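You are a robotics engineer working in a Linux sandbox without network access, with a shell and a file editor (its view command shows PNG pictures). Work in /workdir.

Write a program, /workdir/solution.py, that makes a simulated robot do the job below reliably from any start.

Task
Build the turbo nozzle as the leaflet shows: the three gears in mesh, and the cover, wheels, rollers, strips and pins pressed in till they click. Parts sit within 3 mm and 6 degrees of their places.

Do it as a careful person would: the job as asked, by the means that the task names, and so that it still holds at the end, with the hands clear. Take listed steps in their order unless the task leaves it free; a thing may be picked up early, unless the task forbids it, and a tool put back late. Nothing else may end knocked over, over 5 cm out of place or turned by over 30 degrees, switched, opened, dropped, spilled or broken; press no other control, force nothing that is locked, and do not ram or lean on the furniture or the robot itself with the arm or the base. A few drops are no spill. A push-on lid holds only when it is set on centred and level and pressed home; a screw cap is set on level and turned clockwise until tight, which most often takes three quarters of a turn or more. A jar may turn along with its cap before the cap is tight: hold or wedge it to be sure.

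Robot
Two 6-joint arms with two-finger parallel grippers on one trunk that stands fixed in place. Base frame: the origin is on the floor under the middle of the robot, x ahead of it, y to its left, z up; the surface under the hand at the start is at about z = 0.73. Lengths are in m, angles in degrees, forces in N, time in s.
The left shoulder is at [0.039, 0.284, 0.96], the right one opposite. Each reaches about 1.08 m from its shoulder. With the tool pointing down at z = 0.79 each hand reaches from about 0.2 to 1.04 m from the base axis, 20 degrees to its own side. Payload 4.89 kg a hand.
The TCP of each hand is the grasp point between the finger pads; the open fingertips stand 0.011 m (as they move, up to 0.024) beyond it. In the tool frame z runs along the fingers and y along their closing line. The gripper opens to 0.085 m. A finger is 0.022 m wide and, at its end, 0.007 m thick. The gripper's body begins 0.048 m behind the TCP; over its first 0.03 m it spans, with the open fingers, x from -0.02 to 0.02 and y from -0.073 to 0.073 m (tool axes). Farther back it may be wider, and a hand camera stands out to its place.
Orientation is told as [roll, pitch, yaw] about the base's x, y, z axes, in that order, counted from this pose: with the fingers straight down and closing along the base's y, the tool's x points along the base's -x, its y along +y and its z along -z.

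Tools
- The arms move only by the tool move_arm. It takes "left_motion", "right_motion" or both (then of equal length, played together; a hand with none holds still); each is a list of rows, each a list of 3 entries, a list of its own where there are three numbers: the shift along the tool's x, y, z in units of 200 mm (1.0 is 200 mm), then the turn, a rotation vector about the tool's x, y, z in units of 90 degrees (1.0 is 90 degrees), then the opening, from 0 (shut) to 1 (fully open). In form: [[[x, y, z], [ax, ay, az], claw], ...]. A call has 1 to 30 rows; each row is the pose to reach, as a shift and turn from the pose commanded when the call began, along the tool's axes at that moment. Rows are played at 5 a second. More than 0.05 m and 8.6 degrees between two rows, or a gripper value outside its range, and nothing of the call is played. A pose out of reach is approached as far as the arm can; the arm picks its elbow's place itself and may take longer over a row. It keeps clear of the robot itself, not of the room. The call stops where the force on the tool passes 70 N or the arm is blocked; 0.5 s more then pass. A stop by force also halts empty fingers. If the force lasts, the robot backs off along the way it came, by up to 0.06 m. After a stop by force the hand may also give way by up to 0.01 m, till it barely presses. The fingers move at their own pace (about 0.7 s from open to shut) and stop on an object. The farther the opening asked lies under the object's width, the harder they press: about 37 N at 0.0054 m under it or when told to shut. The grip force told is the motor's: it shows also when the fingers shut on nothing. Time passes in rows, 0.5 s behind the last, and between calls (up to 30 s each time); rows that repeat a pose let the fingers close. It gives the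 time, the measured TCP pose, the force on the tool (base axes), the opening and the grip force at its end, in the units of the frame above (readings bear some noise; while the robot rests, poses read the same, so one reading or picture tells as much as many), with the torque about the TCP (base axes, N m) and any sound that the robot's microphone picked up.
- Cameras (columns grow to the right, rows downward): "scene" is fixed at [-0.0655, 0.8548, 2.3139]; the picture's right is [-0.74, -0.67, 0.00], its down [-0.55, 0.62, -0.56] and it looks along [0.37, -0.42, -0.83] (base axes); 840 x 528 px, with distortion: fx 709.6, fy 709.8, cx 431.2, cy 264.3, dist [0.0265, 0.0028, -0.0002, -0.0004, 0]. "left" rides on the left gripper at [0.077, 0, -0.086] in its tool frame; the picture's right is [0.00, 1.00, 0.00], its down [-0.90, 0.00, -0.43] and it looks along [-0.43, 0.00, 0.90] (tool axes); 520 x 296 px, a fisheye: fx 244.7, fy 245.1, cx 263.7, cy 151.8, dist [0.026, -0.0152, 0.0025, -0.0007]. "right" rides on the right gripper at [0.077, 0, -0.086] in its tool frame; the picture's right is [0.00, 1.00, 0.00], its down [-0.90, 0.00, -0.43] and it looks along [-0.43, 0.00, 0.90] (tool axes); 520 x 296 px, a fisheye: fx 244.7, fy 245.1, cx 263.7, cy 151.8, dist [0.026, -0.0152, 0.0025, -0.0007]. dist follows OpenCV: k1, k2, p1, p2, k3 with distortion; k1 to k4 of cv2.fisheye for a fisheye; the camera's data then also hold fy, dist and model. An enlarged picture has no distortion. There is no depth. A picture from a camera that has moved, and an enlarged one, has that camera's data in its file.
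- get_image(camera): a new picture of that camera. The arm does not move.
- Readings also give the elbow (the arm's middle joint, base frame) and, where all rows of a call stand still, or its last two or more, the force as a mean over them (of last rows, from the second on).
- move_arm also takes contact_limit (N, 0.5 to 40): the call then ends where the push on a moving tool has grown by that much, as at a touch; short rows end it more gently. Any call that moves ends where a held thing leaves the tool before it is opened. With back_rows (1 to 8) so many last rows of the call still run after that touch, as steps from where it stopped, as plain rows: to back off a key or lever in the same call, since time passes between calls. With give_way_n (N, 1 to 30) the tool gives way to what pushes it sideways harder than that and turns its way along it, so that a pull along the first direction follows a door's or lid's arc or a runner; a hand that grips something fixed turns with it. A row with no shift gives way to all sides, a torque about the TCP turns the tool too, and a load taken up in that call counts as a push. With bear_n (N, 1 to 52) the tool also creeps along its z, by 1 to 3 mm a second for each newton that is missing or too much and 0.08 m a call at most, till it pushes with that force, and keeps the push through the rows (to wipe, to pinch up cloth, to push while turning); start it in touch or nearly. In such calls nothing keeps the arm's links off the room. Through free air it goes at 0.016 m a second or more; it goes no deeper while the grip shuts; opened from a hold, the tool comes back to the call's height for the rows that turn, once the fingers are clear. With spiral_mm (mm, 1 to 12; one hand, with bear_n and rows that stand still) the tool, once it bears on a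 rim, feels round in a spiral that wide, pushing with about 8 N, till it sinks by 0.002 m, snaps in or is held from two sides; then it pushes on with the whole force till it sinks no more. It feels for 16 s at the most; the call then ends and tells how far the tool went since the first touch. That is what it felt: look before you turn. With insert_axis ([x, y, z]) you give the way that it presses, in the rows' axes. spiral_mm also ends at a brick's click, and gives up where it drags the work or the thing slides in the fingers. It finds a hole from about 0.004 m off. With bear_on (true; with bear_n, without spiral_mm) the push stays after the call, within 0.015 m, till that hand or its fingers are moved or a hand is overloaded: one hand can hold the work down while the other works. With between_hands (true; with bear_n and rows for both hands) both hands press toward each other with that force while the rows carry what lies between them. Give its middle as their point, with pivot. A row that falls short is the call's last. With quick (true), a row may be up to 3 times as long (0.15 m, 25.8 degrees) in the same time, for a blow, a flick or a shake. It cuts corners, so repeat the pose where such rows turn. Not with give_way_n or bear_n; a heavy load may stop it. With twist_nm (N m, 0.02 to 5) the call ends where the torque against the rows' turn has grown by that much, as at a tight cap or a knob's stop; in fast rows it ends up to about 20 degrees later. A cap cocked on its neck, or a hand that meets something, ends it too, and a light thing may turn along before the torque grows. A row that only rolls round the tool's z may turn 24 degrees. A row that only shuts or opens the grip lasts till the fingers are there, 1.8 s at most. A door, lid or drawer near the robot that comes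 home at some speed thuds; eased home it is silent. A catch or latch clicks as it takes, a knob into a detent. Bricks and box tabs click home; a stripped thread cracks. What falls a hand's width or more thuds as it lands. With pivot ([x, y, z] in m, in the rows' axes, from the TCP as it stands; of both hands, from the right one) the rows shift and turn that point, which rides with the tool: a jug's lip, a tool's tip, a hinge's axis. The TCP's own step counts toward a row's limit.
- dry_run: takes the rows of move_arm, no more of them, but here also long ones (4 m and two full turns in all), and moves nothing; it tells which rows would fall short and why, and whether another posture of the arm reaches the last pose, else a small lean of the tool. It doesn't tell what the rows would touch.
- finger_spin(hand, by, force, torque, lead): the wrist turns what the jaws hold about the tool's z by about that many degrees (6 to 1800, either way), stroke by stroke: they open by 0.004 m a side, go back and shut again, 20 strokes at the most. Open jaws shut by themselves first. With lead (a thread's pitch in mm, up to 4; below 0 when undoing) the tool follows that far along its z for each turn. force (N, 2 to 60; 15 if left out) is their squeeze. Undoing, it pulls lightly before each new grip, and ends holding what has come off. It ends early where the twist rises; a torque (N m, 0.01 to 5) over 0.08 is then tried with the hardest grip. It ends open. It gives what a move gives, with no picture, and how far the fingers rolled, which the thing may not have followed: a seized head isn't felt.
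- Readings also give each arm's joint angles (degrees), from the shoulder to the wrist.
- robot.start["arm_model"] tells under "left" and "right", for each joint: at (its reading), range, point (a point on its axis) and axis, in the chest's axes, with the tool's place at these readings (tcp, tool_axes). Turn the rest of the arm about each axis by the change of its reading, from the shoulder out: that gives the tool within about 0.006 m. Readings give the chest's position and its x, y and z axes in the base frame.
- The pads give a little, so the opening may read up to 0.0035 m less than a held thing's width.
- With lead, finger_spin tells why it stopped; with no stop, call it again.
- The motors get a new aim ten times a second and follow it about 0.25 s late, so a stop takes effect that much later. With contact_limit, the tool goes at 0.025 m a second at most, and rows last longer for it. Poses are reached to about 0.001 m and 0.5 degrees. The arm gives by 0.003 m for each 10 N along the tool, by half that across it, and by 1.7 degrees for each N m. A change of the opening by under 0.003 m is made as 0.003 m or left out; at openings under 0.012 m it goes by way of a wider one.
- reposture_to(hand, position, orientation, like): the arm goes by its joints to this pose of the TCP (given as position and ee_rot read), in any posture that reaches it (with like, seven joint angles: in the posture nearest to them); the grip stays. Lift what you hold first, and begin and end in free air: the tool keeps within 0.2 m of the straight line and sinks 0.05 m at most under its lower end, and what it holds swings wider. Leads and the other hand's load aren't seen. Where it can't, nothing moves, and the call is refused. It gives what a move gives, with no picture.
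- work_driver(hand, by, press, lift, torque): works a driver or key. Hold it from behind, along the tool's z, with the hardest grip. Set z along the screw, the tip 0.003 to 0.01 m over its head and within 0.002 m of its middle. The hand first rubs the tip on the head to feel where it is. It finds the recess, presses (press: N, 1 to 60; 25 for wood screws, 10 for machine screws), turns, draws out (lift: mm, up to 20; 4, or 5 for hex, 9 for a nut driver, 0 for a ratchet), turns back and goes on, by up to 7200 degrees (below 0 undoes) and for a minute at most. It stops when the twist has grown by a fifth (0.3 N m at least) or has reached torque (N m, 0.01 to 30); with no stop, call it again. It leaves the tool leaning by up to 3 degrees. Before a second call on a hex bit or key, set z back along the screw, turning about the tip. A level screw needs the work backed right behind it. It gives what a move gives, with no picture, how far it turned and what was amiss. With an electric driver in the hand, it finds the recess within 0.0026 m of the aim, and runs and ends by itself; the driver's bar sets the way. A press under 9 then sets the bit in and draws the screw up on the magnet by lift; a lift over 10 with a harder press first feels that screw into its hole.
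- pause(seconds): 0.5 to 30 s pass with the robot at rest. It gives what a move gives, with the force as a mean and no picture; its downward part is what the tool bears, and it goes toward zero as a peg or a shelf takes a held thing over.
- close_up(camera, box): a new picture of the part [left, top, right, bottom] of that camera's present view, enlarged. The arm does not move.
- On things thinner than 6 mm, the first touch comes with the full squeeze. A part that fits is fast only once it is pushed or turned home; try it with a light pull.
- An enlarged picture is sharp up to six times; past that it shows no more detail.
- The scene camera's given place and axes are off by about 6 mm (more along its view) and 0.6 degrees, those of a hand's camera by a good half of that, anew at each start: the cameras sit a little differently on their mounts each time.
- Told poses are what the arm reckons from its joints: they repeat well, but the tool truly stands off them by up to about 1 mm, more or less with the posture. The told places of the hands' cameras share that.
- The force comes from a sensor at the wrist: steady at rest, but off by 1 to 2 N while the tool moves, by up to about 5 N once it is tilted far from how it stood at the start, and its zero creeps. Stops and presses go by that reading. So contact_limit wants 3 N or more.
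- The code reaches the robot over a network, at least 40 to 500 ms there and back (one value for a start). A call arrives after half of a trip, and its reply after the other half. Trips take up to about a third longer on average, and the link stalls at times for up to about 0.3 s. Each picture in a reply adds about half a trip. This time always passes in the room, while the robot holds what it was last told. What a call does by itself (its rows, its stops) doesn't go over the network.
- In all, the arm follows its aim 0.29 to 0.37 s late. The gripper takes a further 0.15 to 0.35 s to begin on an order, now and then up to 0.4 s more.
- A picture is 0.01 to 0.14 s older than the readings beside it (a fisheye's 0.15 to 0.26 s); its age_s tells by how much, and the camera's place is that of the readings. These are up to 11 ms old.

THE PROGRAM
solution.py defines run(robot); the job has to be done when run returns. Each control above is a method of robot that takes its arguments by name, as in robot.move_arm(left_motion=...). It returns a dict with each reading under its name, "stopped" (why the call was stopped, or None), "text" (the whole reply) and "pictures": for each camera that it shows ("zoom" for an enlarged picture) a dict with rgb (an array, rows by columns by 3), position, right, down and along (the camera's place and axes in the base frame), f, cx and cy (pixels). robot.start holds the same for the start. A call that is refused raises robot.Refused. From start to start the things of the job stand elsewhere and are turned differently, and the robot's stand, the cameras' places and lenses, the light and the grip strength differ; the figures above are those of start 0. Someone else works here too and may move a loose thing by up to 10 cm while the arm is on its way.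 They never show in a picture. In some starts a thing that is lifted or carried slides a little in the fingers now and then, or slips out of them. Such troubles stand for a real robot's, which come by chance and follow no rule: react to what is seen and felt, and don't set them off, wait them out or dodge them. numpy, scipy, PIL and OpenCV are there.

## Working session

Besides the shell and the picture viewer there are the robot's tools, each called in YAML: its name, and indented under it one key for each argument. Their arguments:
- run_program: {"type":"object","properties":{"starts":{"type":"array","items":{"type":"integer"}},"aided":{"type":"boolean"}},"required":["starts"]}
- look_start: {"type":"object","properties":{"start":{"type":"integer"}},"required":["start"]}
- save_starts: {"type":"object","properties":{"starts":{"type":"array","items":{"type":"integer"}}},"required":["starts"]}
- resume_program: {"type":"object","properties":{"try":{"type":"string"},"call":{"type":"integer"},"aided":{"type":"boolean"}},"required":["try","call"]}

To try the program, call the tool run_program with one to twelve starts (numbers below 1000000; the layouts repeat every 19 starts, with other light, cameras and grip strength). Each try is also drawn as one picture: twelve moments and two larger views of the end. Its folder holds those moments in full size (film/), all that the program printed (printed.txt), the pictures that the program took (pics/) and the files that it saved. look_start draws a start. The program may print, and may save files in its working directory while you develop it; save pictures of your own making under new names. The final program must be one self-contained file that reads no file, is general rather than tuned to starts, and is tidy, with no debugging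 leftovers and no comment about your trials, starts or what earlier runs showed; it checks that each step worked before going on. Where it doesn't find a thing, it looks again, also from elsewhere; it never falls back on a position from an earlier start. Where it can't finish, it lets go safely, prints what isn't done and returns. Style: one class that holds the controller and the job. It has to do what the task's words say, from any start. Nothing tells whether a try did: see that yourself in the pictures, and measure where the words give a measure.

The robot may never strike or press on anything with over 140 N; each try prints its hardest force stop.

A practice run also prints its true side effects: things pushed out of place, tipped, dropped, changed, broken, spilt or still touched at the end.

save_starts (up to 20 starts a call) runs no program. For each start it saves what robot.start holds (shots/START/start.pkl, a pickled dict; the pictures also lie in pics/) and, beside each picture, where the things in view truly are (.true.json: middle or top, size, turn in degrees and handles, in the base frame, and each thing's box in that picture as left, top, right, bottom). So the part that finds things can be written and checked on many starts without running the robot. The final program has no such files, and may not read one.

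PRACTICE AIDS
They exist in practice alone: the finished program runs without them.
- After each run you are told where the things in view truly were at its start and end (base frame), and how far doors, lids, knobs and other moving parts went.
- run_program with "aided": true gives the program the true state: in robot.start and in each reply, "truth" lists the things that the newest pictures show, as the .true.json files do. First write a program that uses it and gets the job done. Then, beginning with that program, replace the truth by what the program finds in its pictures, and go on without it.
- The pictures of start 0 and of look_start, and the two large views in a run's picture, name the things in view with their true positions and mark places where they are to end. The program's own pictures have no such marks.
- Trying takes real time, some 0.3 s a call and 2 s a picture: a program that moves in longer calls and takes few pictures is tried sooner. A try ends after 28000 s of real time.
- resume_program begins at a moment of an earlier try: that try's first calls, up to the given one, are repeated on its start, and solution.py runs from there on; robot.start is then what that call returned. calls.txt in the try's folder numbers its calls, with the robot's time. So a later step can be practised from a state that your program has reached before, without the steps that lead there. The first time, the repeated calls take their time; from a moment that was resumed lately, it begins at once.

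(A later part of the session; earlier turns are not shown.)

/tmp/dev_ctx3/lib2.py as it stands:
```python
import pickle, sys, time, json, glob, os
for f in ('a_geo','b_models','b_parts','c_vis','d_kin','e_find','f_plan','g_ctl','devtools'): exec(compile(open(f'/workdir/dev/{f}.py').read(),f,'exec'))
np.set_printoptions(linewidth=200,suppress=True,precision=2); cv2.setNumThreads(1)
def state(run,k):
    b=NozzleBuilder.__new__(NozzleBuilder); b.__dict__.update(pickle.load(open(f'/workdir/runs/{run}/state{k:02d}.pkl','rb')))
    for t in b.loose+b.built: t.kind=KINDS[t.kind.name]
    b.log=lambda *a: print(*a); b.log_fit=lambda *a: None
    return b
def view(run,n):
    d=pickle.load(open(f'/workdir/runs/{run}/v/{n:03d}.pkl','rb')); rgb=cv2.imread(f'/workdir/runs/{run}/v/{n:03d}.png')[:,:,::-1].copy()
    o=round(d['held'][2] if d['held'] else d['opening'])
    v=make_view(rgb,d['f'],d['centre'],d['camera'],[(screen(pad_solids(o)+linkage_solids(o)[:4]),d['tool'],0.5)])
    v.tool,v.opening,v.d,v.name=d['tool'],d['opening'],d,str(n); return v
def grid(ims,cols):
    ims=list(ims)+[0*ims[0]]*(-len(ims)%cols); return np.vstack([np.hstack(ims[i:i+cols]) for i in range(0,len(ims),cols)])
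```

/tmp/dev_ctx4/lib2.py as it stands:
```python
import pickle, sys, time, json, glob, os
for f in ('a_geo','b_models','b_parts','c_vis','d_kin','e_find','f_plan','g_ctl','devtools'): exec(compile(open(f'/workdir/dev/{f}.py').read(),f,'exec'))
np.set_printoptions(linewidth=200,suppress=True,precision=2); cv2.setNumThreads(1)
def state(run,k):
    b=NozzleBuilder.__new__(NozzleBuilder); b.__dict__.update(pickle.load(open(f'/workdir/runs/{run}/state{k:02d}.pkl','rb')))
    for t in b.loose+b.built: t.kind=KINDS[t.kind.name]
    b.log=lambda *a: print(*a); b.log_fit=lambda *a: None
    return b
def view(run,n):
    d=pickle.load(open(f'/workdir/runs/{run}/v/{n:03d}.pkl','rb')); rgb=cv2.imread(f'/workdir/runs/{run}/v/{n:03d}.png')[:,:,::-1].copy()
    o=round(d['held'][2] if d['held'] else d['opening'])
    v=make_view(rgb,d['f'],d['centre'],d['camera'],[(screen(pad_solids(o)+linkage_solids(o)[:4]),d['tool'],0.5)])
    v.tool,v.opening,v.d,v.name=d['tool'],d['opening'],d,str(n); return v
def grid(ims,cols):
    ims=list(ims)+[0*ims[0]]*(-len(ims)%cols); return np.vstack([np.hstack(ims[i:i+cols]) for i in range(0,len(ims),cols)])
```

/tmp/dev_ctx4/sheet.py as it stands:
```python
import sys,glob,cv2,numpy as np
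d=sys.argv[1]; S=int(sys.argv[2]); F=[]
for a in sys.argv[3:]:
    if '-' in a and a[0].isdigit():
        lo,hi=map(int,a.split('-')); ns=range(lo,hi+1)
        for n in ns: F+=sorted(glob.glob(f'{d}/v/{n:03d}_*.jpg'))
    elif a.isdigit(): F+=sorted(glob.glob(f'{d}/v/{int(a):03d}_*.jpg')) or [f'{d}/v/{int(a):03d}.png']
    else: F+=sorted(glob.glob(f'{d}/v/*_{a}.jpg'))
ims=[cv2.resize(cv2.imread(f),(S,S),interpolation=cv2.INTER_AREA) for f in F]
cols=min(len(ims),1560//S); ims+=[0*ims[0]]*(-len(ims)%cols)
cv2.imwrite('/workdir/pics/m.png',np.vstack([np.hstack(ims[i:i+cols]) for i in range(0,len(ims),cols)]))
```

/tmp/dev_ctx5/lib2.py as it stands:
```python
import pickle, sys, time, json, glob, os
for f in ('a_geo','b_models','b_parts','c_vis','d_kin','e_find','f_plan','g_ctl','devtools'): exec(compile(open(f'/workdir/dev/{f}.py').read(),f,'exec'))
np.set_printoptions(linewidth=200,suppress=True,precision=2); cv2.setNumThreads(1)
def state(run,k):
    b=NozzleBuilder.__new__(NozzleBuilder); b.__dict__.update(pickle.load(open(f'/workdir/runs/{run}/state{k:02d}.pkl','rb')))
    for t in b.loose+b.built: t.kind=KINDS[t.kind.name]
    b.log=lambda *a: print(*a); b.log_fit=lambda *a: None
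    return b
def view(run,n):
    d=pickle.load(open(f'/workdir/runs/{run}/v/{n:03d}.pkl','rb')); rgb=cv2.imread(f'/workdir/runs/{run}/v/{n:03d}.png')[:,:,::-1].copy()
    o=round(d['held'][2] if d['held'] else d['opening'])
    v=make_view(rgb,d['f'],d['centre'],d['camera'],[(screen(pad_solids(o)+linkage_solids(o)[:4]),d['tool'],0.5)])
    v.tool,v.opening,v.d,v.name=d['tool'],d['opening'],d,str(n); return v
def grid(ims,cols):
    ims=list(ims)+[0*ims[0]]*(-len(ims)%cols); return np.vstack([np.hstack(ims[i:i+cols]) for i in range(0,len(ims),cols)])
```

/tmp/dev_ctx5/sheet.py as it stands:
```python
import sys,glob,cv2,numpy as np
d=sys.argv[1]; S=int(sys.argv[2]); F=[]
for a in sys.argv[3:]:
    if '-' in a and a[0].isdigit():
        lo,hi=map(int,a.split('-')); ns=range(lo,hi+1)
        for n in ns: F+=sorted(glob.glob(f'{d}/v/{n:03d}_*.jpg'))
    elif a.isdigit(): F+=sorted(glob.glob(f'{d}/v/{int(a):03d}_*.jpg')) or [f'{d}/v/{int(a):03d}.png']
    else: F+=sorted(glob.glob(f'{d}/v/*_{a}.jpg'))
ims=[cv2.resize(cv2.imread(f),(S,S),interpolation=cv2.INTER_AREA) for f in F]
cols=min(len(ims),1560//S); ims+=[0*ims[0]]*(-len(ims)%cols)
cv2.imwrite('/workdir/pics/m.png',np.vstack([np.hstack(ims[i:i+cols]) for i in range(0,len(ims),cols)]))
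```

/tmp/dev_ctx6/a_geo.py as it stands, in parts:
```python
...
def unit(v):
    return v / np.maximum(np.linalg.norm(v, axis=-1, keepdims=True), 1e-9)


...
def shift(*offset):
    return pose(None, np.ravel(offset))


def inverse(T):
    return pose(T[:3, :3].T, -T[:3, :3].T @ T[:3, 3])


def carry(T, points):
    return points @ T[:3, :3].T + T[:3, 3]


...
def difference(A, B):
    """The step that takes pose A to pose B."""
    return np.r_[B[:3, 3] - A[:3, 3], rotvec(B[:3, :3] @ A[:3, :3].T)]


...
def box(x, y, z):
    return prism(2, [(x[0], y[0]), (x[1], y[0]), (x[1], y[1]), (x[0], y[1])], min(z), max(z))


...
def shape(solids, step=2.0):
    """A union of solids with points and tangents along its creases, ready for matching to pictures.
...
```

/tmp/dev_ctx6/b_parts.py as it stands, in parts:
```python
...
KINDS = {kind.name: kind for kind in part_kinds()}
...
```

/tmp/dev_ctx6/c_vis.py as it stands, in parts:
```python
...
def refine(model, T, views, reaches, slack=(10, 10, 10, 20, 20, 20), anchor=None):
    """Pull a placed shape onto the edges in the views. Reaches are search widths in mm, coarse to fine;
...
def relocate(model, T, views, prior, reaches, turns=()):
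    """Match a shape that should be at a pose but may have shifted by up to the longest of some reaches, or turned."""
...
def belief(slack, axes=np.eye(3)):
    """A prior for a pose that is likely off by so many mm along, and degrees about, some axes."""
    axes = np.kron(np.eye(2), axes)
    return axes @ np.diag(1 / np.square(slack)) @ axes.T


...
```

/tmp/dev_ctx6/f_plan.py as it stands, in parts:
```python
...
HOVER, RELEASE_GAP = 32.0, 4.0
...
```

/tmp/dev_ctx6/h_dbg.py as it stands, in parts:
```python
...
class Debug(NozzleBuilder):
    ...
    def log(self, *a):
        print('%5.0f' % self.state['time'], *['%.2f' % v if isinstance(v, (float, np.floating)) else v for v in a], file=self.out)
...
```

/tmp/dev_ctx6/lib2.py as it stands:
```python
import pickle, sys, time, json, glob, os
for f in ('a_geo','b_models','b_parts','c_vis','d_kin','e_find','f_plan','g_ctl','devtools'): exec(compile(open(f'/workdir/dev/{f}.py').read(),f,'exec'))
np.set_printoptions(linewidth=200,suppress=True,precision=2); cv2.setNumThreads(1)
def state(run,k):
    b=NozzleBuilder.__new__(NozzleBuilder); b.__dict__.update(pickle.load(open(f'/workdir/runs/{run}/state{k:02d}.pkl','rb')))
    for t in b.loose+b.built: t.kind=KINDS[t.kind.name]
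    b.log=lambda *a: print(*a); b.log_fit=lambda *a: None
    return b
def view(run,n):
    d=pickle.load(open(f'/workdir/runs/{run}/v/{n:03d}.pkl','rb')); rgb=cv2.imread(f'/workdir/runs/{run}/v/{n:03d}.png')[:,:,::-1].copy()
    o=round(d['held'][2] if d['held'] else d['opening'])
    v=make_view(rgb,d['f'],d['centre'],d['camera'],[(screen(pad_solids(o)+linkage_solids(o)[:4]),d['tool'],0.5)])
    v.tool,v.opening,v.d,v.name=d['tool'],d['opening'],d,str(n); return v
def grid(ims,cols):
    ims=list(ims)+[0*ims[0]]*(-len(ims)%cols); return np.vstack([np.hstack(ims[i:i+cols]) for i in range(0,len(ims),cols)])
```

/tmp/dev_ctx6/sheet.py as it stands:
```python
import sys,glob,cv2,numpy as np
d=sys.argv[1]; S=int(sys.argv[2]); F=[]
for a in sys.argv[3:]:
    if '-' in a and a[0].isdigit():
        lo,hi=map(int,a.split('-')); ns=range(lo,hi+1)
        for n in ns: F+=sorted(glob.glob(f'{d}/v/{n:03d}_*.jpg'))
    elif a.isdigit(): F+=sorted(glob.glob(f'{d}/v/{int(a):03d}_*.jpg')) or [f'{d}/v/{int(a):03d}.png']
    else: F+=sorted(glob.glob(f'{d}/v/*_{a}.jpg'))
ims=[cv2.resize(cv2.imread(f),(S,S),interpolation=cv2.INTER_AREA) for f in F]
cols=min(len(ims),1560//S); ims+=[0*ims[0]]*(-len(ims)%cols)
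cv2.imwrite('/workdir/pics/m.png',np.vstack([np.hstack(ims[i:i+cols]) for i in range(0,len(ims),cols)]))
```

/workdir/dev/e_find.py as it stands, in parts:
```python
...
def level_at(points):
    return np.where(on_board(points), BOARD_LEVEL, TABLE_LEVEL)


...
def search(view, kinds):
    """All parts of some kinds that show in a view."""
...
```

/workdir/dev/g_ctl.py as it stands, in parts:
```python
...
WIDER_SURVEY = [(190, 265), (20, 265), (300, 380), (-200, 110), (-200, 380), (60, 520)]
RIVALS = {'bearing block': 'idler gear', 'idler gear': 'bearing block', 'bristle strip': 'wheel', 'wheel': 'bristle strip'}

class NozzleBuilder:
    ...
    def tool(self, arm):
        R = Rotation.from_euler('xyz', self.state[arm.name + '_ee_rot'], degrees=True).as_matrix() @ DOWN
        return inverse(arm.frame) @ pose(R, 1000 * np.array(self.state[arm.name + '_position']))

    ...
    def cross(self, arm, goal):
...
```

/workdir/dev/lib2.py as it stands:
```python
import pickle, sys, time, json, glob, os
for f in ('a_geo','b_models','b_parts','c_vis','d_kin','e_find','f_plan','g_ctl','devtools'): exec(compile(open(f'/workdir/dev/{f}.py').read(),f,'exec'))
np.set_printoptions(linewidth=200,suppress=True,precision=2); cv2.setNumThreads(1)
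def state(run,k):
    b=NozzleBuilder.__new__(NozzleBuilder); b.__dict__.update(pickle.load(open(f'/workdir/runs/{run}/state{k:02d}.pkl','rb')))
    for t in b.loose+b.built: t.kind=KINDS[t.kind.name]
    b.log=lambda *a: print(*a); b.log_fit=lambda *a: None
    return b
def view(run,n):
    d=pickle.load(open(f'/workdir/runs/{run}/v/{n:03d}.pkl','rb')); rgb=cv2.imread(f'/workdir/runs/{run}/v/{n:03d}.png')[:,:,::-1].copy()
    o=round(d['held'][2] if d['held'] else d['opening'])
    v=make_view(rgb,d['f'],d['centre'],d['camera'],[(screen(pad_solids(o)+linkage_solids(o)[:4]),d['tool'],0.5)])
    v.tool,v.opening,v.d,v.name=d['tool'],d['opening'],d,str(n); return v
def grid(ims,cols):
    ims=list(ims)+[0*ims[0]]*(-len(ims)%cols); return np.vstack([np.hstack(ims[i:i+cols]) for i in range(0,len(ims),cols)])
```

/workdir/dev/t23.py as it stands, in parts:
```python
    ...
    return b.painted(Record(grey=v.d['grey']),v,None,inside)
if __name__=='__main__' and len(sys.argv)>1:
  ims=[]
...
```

```bash
cd /workdir; cat > dev/t34.py <<'E'
import re,glob,sys
for f in sorted(glob.glob('runs/027*/log.txt')+glob.glob('runs/020*/log.txt')):
    L=open(f).read().split('\n'); step=-1
    for i,l in enumerate(L):
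        m=re.search(r'=== step (\d+)',l)
        if m: step=int(m[1])
        if step in (8,9) and 'plan' in l and 'final' in l:
            ins=[x for x in L[max(0,i-4):i] if ' inspect' in x][-1]
            out=[f[5:17],str(step),re.search(r'w\d+.*?open',l)[0][:-5],'tip',re.search(r'tip \[(.*?)\]',l)[1].split()[-1],'up',re.findall(r'\[(.*?)\]',ins)[1].split()[2],'gap',ins.split()[-3]]
            for x in L[i+1:i+22]:
                v=re.findall(r'\[(.*?)\]',x); v=v[0].split() if v else []
                if 'before grip' in x: out+=['| pre',v[2]]
                elif 'in hand' in x: out+=['hand %s/%s'%(v[2],v[4])]
                elif 'NOT CLEAR' in x: out+=['NOTCLEAR']; break
                elif re.search(r'\d (touch|   push|   leaned|   eased)',x): out+=[x.split()[1][0]+':'+v[2]]
                elif 'seated' in x: out+=['seat',v[2]]; break
                elif 'plan' in x: break
            print(' '.join(out))
E
python3 dev/t34.py; grep -n "36\|slot" dev/b_models.py | head
```

```text
020_start38/ 8 w12  -1/ 1>  0/ 0 tip 3.5 up 1. gap -0.61 | pre 0.21 hand -0.35/0.46 hand 0.08/-0.4 t:2.04 p:0.14 e:0.14 seat -1.56
020_start38/ 9 w12  -1/ 1>  0/ 0 tip 3.5 up 1. gap -0.93 | pre -0.16 hand 0.52/0.34 hand 0.18/0.11 t:-0.26 p:-1.86 e:-1.76 seat 1.06
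020_start46/ 8 w12  -1/ 1>  0/ 0 tip 3.5 up 1. gap -0.87 | pre 0.37 hand -0.16/0.45 hand -0./-0.62 t:1.52 p:-0.28 e:-0.18 seat -2.03
020_start46/ 9 w12  -0/ 0>  0/ 0 tip 3.5 up 1. gap -0.41 | pre 0.58 hand 0.06/-0.01 hand -0.36/2.5 t:2.78 p:0.08 e:0.18 seat 0.89
020_start47/ 8 w12   1/ 0>  0/ 0 tip 3.5 up 1. gap -1.62 | pre -0.24 hand -1.02/-0.61 hand -0.23/-0.15 t:1.72 p:-0.38 e:-0.38 seat -1.39
020_start47/ 9 w12  -1/ 1>  0/ 0 tip 3.5 up 1. gap 0.22 | pre 0.16 hand 0.39/0.21 hand 0.08/-0.16 t:1.8 p:-0.1 e:-0.1 seat 0.18
020_start48/ 8 w12   1/ 1>  0/ 0 tip 3.5 up 1. gap -1.13 | pre 0.1 hand -1.18/2.47 hand -0.35/0.49 t:3.2 p:0.6 e:0.6 seat -1.78
020_start48/ 9 w12   1/ 1>  0/ 0 tip 3.5 up 1. gap -0.57 | pre -0.11 hand -0.15/-0.2 hand 0./0.29 t:1.43 p:-0.37 e:-0.27 seat 0.67
020_start49/ 8 w12  -0/ 0>  0/ 0 tip 3.5 up 1. gap -0.29 | pre 0.24 hand -0.99/2.9 hand -0.43/0.42 t:4.34 p:1.04 e:1.04 seat 0.48
020_start49/ 9 w12   2/ 2>  0/ 0 tip 3.5 up 1. gap 1.81 | pre -0.16 hand -0.59/-0.69 hand -0.41/3.14 t:6.42 l:3.62 p:2.12 e:2.12 seat 2.47
020_start50/ 8 w12   8/ 1>  8/ 0 tip 4.49 up 1. gap -1.24 | pre -0.2 hand 0.14/-0.58 hand 0.1/0.01 t:0.23 p:-1.07 e:-1.07 seat -0.54
020_start50/ 9 w12  -0/ 0>  0/ 0 tip 3.5 up 1. gap 0.09 | pre 0.16 hand 0.14/-0.12 hand 0.07/-0.34 t:2.07 p:-0.03 e:-0.03 seat 0.82
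020_start51/ 8 w12   1/ 1>  0/ 0 tip 3.5 up 1. gap -1.71 | pre -0.1 hand -0.42/0.02 hand -0.97/-0.93 t:1.2 p:-0.6 e:-0.6 seat -1.88
020_start51/ 9 w12   1/ 1>  0/ 0 tip 3.5 up 1. gap -0.26 | pre 0.22 hand -1.06/3.19 hand -0.19/0.13 t:3.4 p:0.6 e:0.6 seat 3.91
020_start52/ 8 w12   1/ 1>  0/ 0 tip 3.5 up 1. gap -1.29 | pre 0.11 hand -0.75/-0.34 hand -0.59/-0.24 t:3.45 p:-0.65 e:-0.65 seat 0.96
020_start52/ 9 w12  -1/ 1>  0/ 0 tip 3.5 up 1. gap -0.55 | pre 0.09 hand -0.79/0.33 hand 0.01/-0.49 t:1.89 p:0.19 e:0.19 seat -0.13
020_start53/ 8 w12  -5/ 1> -8/ 0 tip 5.58 up 1. gap -2.20 | pre 0.02 hand 0.24/0.3 hand -0.55/-0.69 t:1.32 p:-0.98 e:-0.88 seat -1.06
020_start53/ 9 w12   0/ 0>  0/ 0 tip 3.5 up 1. gap 0.48 | pre 0.06 hand 0.09/0.55 hand -0.39/2.08 t:2.57 p:0.77 e:0.77 seat 0.68
020_start54/ 8 w12   7/ 0>  8/ 0 tip 4.09 up 1. gap 0.32 | pre 0.04 hand -0.03/-0.42 hand 0.07/0.26 t:2.16 p:0.16 e:0.16 seat -0.55
020_start54/ 9 w12   7/ 1>  8/ 0 tip 4.49 up 1. gap -0.08 | pre -0.06 hand -0.14/-0.65 hand -0.26/0.25 t:2.24 p:0.34 e:0.34 seat 0.91
020_start55/ 8 w12   2/ 2>  0/ 0 tip 3.5 up 1. gap 0.02 | pre -0.01 hand -0.9/4.2 hand -0.09/-0.37 t:4.95 l:2.45 p:1.05 e:1.05 seat 0.53
020_start55/ 9 w12   1/ 1>  0/ 0 tip 3.5 up 1. gap -1.73 | pre -0. hand -1.07/-0.68 hand -0.35/0.13 t:4.21 p:-0.09 e:-0.09 seat 0.86
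020_start56/ 8 w12  -1/ 0>  0/ 0 tip 3.5 up 1. gap -0.51 | pre 0.33 hand -0.18/-0.45 hand -0.21/0.38 t:1.46 p:-0.24 e:-0.14 seat -1.06
020_start56/ 9 w12   1/ 1>  0/ 0 tip 3.5 up 1. gap -1.09 | pre 0.24 hand -1.21/0.62 hand -0.65/-0.07 t:3.1 p:0.7 e:0.7 seat 0.8
027_start101 8 w12  -1/ 1>  0/ 0 tip 3.5 up 1. gap -0.64 | pre 0.22 hand 0.36/0.6 hand 0.19/0.04 t:2.17 p:0.57 e:0.67 seat 0.45
027_start101 9 w12  -1/ 1>  0/ 0 tip 3.5 up 1. gap -0.34 | pre 0.23 hand -0.01/0.67 hand -0.17/-0.2 t:2.08 p:0.18 e:0.18 seat -1.03
027_start102 8 w12   0/ 0>  0/ 0 tip 3.5 up 1. gap -1.05 | pre 0.06 hand 1.54/-0.33 hand 0.7/3.26 t:2.7 p:0.5 e:0.5 seat 0.45
027_start102 9 w12   0/ 0>  0/ 0 tip 3.5 up 1. gap -1.20 | pre 0.02 hand 2.06/2.12 hand 0.6/0.83 NOTCLEAR
027_start102 9 w12   0/ 0>  0/ 0 tip 3.5 up 1. gap -1.16 | pre -0. hand 1.24/0.27 hand -0.05/-0.22 t:1.73 p:-0.17 e:-0.07 seat 0.92
027_start103 8 w12   1/ 1>  0/ 0 tip 3.5 up 1. gap 0.09 | pre -0.07 hand -0.43/0.19 hand 0.02/0.04 t:1.4 p:-0.1 e:-0.1 seat -1.59
027_start103 9 w12  -1/ 0>  0/ 0 tip 3.5 up 1. gap -1.90 | pre -0. hand 4.47/3.59 hand -0.89/0.08 NOTCLEAR
027_start103 9 w12  -1/ 0>  0/ 0 tip 3.5 up 1. gap -1.94 | pre 0.13 hand 1.15/-0.53 hand -0.02/0.43 t:1.66 p:-0.24 e:-0.24 seat 6.21
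027_start123 8 w12  -0/ 0>  0/ 0 tip 3.5 up 1. gap -1.15 | pre 0.08 hand 0.84/-0.27 hand 0.21/-0.01 t:5.62 l:1.32 p:-0.08 e:-0.08 seat -1.76
027_start123 9 w12  -2/ 2>  0/ 0 tip 3.5 up 1. gap -1.05 | pre -0.2 hand 0.59/-0.36 hand 0.03/-0.12 t:3.57 p:-0.43 e:-0.33 seat 0.98
027_start129 8 w12  -8/ 0> -8/ 0 tip 4.49 up 1. gap -0.29 | pre 0.14 hand 1.13/-0.67 hand 2.23/1.47 NOTCLEAR
027_start129 8 w12  -8/ 0> -8/ 0 tip 4.49 up 1. gap -0.79 | pre 0.41 hand 0.4/0.15 hand 1.13/2.36 t:2.36 p:0.56 e:0.66 seat 0.16
027_start129 9 w12   7/ 0>  8/ 0 tip 5.97 up 1. gap -0.91 | pre 0.07 hand 1.17/-0.42 hand 0.3/0.4 t:2.35 p:0.65 e:0.75 seat 1.88
027_start132 8 w12  -0/ 0>  0/ 0 tip 3.5 up 1. gap -0.27 | pre 0.06 hand 1.97/1.87 hand 0.07/0.23 t:5.69 l:5.39 e:5.59 hand 0.13/-0.09 t:5.83 l:5.53 e:5.53 hand -0.12/-0.29
027_start132 9 w12   1/ 0>  0/ 0 tip 3.5 up 1. gap -1.01 | pre 0.09 hand 2.08/2.85 hand 0.11/0.38 NOTCLEAR
027_start132 9 w12   1/ 0>  0/ 0 tip 3.5 up 1. gap -0.81 | pre 0.23 hand 1.65/-0.17 hand 0.27/0.1 t:4.49 l:2.79 p:1.09 e:1.19 seat 0.85
027_start144 8 w12   0/ 0>  0/ 0 tip 3.5 up 1. gap 0.48 | pre 0.37 hand -0.2/0.24 hand 0.08/0.24 t:2.09 p:0.69 e:0.69 seat 1.12
027_start144 9 w12   1/ 1>  0/ 0 tip 3.5 up 1. gap -1.55 | pre -0.02 hand 2.2/2.96 hand 0.32/0.14 NOTCLEAR
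027_start144 9 w12   1/ 1>  0/ 0 tip 3.5 up 1. gap -1.18 | pre -0.04 hand 0.8/-0.12 hand 1.08/3.11 NOTCLEAR
027_start144 9 w12   1/ 1>  0/ 0 tip 3.5 up 1. gap -0.76 | pre 0.04 hand 3.32/2.3 hand -0.04/0.32 NOTCLEAR
027_start144 9 w12   1/ 1>  0/ 0 tip 3.5 up 1. gap -1.28 | pre 0.08 hand 2.06/3.05 hand 0.61/0.08 NOTCLEAR
027_start144 9 w12   1/ 1>  0/ 0 tip 3.5 up 1. gap -1.57 | pre 0.03 hand 2.57/2.89 hand 0.16/0.18 t:3.74 p:1.04 e:1.04 seat 4.14
027_start151 8 w12   1/ 1>  0/ 0 tip 3.5 up 1. gap -0.63 | pre 0.19 hand 0.46/-0.48 hand 0.17/-0.01 t:1.95 p:0.35 e:0.35 seat -1.82
027_start151 9 w12  -1/ 1>  0/ 0 tip 3.5 up 1. gap -1.82 | pre 0.14 hand 2.51/2.96 hand 0.55/0.43 NOTCLEAR
027_start151 9 w12   1/ 1>  0/ 0 tip 3.5 up 1. gap -1.09 | pre 0.13 hand 0.93/-0.18 hand 0.05/0.07 t:1.84 p:-0.26 e:-0.16 seat -2.31
027_start165 8 w12  -1/ 0>  0/ 0 tip 3.5 up 1. gap -0.26 | pre 0.27 hand -0.46/-0.35 hand -0.27/0.16 t:1.44 p:-0.16 e:-0.16 seat -1.59
027_start165 9 w12  -1/ 1>  0/ 0 tip 3.5 up 1. gap -1.06 | pre -0.14 hand 0.99/-0.54 hand 0.39/0.13 t:2.47 p:0.37 e:0.37 seat 1.18
027_start173 8 w12  -1/ 1>  0/ 0 tip 3.5 up 1. gap -0.25 | pre 0.18 hand 0.06/-0.04 hand 0.15/0.36 t:1.52 p:-0.28 e:-0.18 seat 0.69
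027_start173 9 w12   1/ 1>  0/ 0 tip 3.5 up 1. gap -1.29 | pre 0.1 hand 2.09/2.95 hand 0.38/0.37 NOTCLEAR
027_start173 9 w12   1/ 1>  0/ 0 tip 3.5 up 1. gap -0.85 | pre 0.15 hand 2.01/3.07 hand 0.45/0.4 NOTCLEAR
027_start173 9 w12  -1/ 1>  0/ 0 tip 3.5 up 1. gap -1.43 | pre 0.15 hand 2.2/3.17 hand 0.42/0.41 NOTCLEAR
027_start173 9 w12   1/ 1>  0/ 0 tip 3.5 up 1. gap -0.96 | pre 0.09 hand 2.34/3.04 hand 0.24/0.35 NOTCLEAR
027_start173 9 w12   1/ 1>  0/ 0 tip 3.5 up 1. gap -0.53 | pre 0.2 hand 3.26/2.46 hand 0.96/-0.27 NOTCLEAR
027_start173 9 w12   1/ 1>  0/ 0 tip 3.5 up 1. gap -0.79 | pre 0.13 hand 2.15/3.13 hand 0.31/0.39 NOTCLEAR
027_start173 9 w12   1/ 1>  0/ 0 tip 3.5 up 1. gap -0.70 | pre 0.13 hand 1.86/3.12 hand 0.49/0.33 NOTCLEAR
027_start176 8 w12  -1/ 1>  0/ 0 tip 3.5 up 1. gap -1.15 | pre 0.28 hand 1.5/-0.17 hand 0.43/3.37 t:1.21 p:-0.79 e:-0.69 seat 0.47
027_start176 9 w12   1/ 1>  0/ 0 tip 3.5 up 1. gap -0.80 | pre 0.05 hand 0.68/-0.5 hand 2.41/2.44 NOTCLEAR
027_start176 9 w12  -1/ 1>  0/ 0 tip 3.5 up 1. gap 0.31 | pre 0.12 hand -0.31/0.71 hand 0.05/-0.18 t:2.54 p:0.54 e:0.54 seat -2.59
027_start61/ 8 w12  -1/ 1>  0/ 0 tip 3.5 up 1. gap -0.49 | pre -0.09 hand 0.52/0.3
027_start61/ 8 w12  15/ 1> 15/ 0 tip 3.89 up 1. gap 0.17 | pre -0.18 hand -0.34/-2.04 hand 1.34/-0.8 t:3.03 p:1.63 p:0.33 e:0.43 seat 2.32
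027_start61/ 9 w12  -0/ 0>  0/ 0 tip 3.5 up 1. gap -1.06 | pre -0.11 hand 1.47/-0.69 hand 0.26/0.23 t:1.9 p:-0.1 e:-0.1 seat 6.41
31:    camera = hull([(x, y, z) for x, z in ((88, -84), (102, -108), (76, -122), (62, -96), (36, -112), (36, -130))
66:    solids = [box((-52, 94), (-136, 136), (0, 3)), box((-52, -49), (-136, 136), (3, 16.7)),
67:              box((91, 94), (-136, 136), (3, 16.7)), box((-28, -25), (-110, 110), (3, 16.7)),
71:        solids += [box((-49, 91), (s * 133, s * 136), (3, 16.7)), lathe(2, [(3, 11), (16.7, 11)], (0, s * 122)),
76:        solids += pocket(0, s * 97, 13.3, 6.8, 15) + pocket(36, s * 92, 6.4, 35.3, 17)
97:    sides += [((-5.5, 64), (s * 136.3, s * 148.3)) for s in (-1, 1)]
```

```bash
cd /workdir; python3 dev/sheet.py runs/027_start173 520 97 99 101; cat > /tmp/m.py <<'E'
exec(open('/workdir/dev/lib2.py').read())
a=cv2.imread('pics/m.png')
ims=[cv2.resize((255*(cv2.imread(f'runs/027_start173/v/{n:03d}.png')/255.)**0.5).astype(np.uint8),(520,520)) for n in (98,99,100)]
cv2.imwrite('pics/m.png',np.vstack([a,np.hstack(ims)]))
E
python3 /tmp/m.py
```

```text
(no output)
```

View /workdir/pics/m.png

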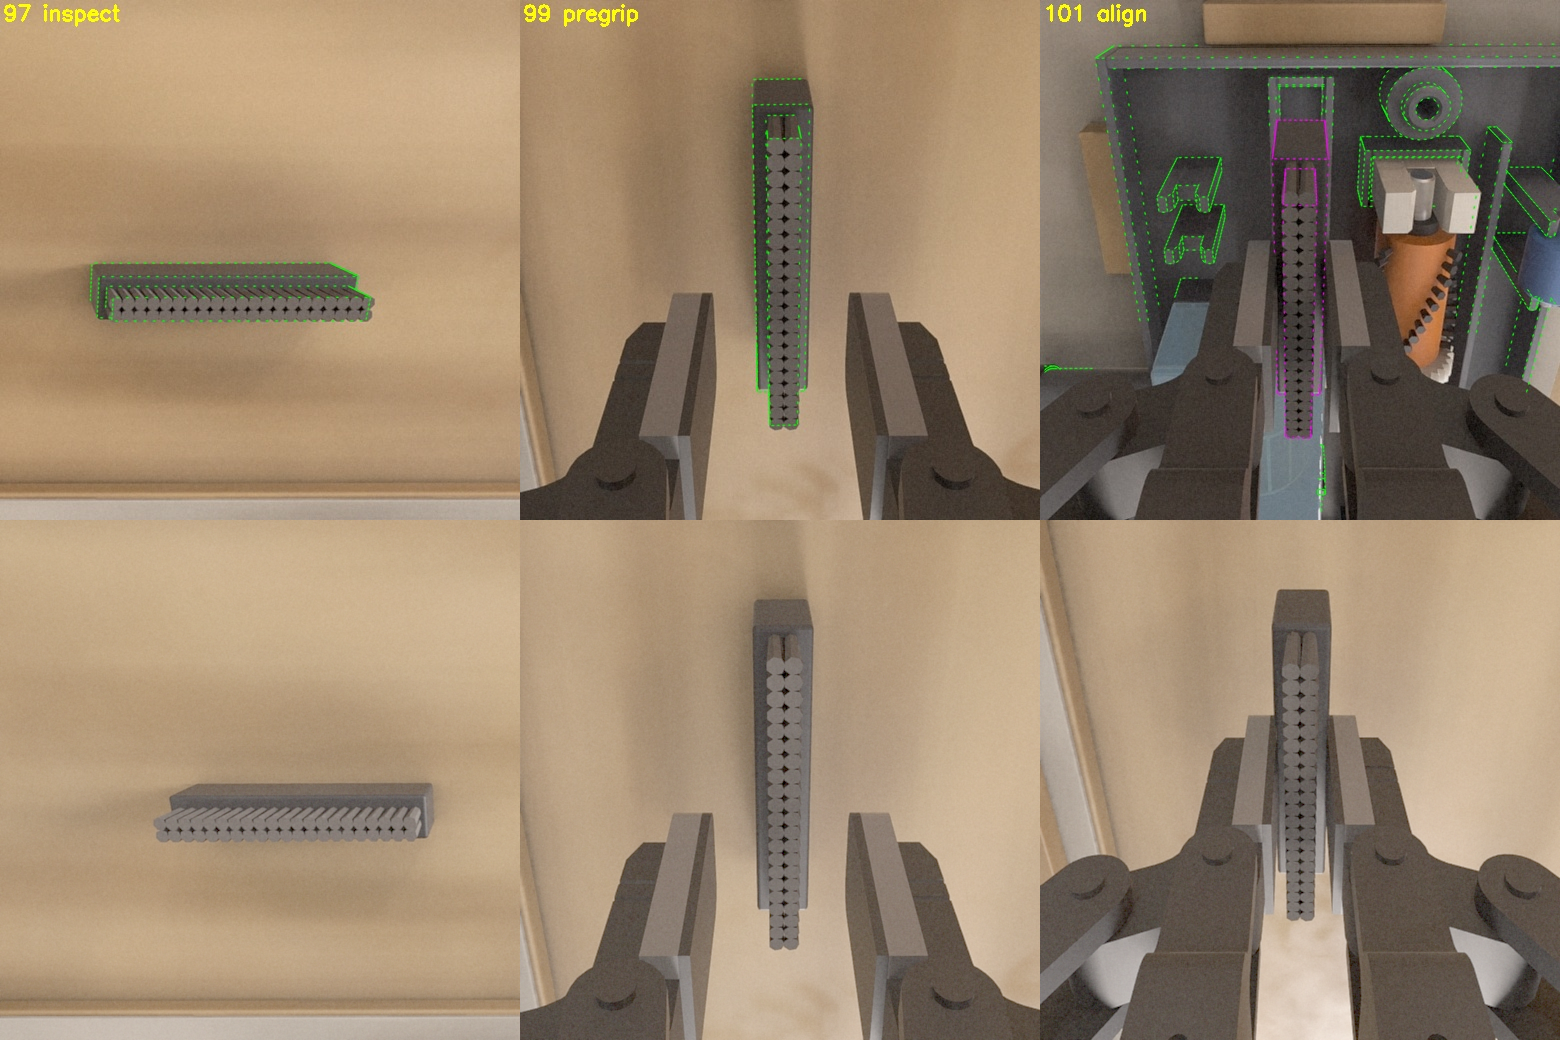

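```bash
cd /workdir; export OMP_NUM_THREADS=1 OPENBLAS_NUM_THREADS=1; cat > dev/t35.py <<'E'
exec(open('/workdir/dev/lib2.py').read())
import re
cases=[]
for f in sorted(glob.glob('runs/027*/log.txt')+glob.glob('runs/020*/log.txt')):
    L=open(f).read().split('\n'); run=f.split('/')[1]
    for i,l in enumerate(L):
        if 'plan' in l and 'final' in l and ' w12 ' in l and 'to [ 36.' in l.replace('[36.','[ 36.') and any('in hand' in x for x in L[i:i+6]):
            n=int(l.split()[-1]); cases.append((run,n))
K=KINDS['bristle strip']; data=[]
for run,n in cases:
    try:
        vs=[view(run,k) for k in (n-1,n,n+1,n+2)]
        if vs[3].d['held'] is None or vs[2].d['held'] is not None: continue
    except Exception as e: continue
    T=vs[2].tool@shift(0,0,HOVER)@inverse(vs[3].d['held'][1])
    data.append((run,n,vs,T,vs[3].tool@inverse(vs[3].d['held'][1])))
print(len(data))
def model(p): return shape([box((-p[0],p[0]),(-p[1],p[1]),(-10,p[2])),box((-p[3],p[3]),(-p[4],p[4]),(p[2],p[5]))],1.2)
def score(p,sel):
    m=model(p); out=[]
    for run,n,vs,T,H in sel:
        a=refine(m,T,vs[:2],(2,1.2,0.7,0.5),(8,8,8,20,20,20))
        b=refine(m,T,vs[2:3],(1.3,0.8,0.5,0.4),(2,2,1.0,0.7,0.7,2))
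        c=refine(m,H,vs[3:],(1.3,0.8,0.5,0.4),(2,2,1.0,0.7,0.7,2))
        corners=carry(a.T,m.corners); gap=np.min(corners[:,2]-level_at(corners))
        out.append((a.even_share,b.even_share,c.even_share,gap))
    return np.array(out)
if __name__=='__main__':
    p=np.array([5.6,35,10,3,32.8,24]); sel=data[::3]; best=score(p,sel).mean(0); print(p,best)
    for step in (0.6,0.3,0.3,0.15):
        for j in range(6):
            for s in (1,-1):
                while True:
                    q=p.copy(); q[j]+=s*step; r=score(q,sel).mean(0)
                    if r[:3].sum()>best[:3].sum()+0.003: p,best=q,r
                    else: break
        print(p,best,flush=True)
E
time python3 dev/t35.py
```

```text
65
[ 5.6 35.  10.   3.  32.8 24. ] [ 0.62  0.63  0.65 -0.86]
[ 5.6 35.  10.   3.  32.8 24. ] [ 0.62  0.63  0.65 -0.86]
[ 5.9 34.7  8.8  3.  33.1 24. ] [ 0.62  0.71  0.7  -0.47]
[ 5.9 34.7  9.1  3.  33.1 24. ] [ 0.63  0.71  0.72 -0.52]
[ 5.9  34.7   9.1   3.15 33.25 24.  ] [ 0.61  0.73  0.73 -0.6 ]
real	0m37.314s
user	0m36.440s
sys	0m0.737s
```

```bash
cd /workdir; export OMP_NUM_THREADS=1 OPENBLAS_NUM_THREADS=1; cat > dev/t36.py <<'E'
__name__='x'
exec(open('/workdir/dev/t35.py').read())
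def model(p): return shape([box((-p[0],p[0]),(-p[1],p[1]),(p[6],p[2])),box((-p[3],p[3]),(-p[4],p[4]),(p[2],p[5]))],1.2)
def inhand(p):
    m=model(p); out=[]
    for run,n,vs,T,H in data:
        v=vs[3]; closing=v.tool[:3,1]; across=unit(np.cross(closing,Z)); axes=np.c_[across,closing,np.cross(across,closing)]
        a=refine(m,T,vs[:2],(2,1.2,0.7,0.5),(8,8,8,20,20,20))
        b=relocate(m,a.T,vs[2:3],belief((1.2,1.2,0.5,1.5,1.5,2.0)),(2,4,9))
        E=shift(b.T[:3,3]-T[:3,3])@H
        f=relocate(m,E,[v],belief((0.6,0.4,1.5,1,1.5,1),axes),(1.5,))
        d=np.kron(np.eye(2),axes).T@difference(E,f.T)
        corners=carry(a.T,m.corners); gap=np.min(corners[:,2]-level_at(corners))
        out.append((a.share,b.share,f.share,gap,np.degrees(np.arccos(b.T[2,2])),d[0],d[2],d[4]))
    out=np.array(out); print(p,'\n  mean',out.mean(0),'\n  sd  ',out.std(0),'\n  max ',out.max(0),flush=True)
inhand(np.array([5.6,35,10,3,32.8,24,-10]))
p=np.array([5.9,34.7,9.1,3.15,33.25,24,-10]); inhand(p)
sel=data[1::2]; best=score(p,sel).mean(0)
for step in (0.5,0.25,0.15):
    for j in range(7):
        for s in (1,-1):
            while True:
                q=p.copy(); q[j]+=s*step; r=score(q,sel).mean(0)
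                if r[:3].sum()>best[:3].sum()+0.002: p,best=q,r
                else: break
    print(p,best,flush=True)
inhand(p)
E
time python3 dev/t36.py
```

```text
65
[  5.6  35.   10.    3.   32.8  24.  -10. ] 
  mean [ 0.63  0.69  0.68 -0.81  1.51 -0.42  0.69  0.55] 
  sd   [0.05 0.08 0.06 0.73 0.59 0.49 1.42 1.35] 
  max  [0.74 0.83 0.81 1.15 3.24 0.73 3.55 3.73]
[  5.9   34.7    9.1    3.15  33.25  24.   -10.  ] 
  mean [ 0.61  0.77  0.77 -0.54  0.8  -0.18 -0.11  0.46] 
  sd   [0.05 0.07 0.05 0.75 0.73 0.49 0.73 0.45] 
  max  [0.7  0.87 0.85 1.91 3.82 0.86 2.03 1.66]
[  5.9   34.7    9.1    3.15  33.25  24.   -10.5 ] [ 0.62  0.73  0.72 -0.7 ]
[  5.9   34.7    9.1    3.15  33.25  24.   -10.5 ] [ 0.62  0.73  0.72 -0.7 ]
[  5.9   34.85   9.1    3.15  33.25  24.   -10.5 ] [ 0.62  0.73  0.72 -0.75]
[  5.9   34.85   9.1    3.15  33.25  24.   -10.5 ] 
  mean [ 0.62  0.78  0.78 -0.86  0.76 -0.07 -0.24  0.51] 
  sd   [0.05 0.06 0.05 0.72 0.55 0.54 0.65 0.56] 
  max  [0.71 0.88 0.85 0.98 3.33 0.96 1.07 1.71]
real	1m20.254s
user	1m17.152s
sys	0m3.072s
```

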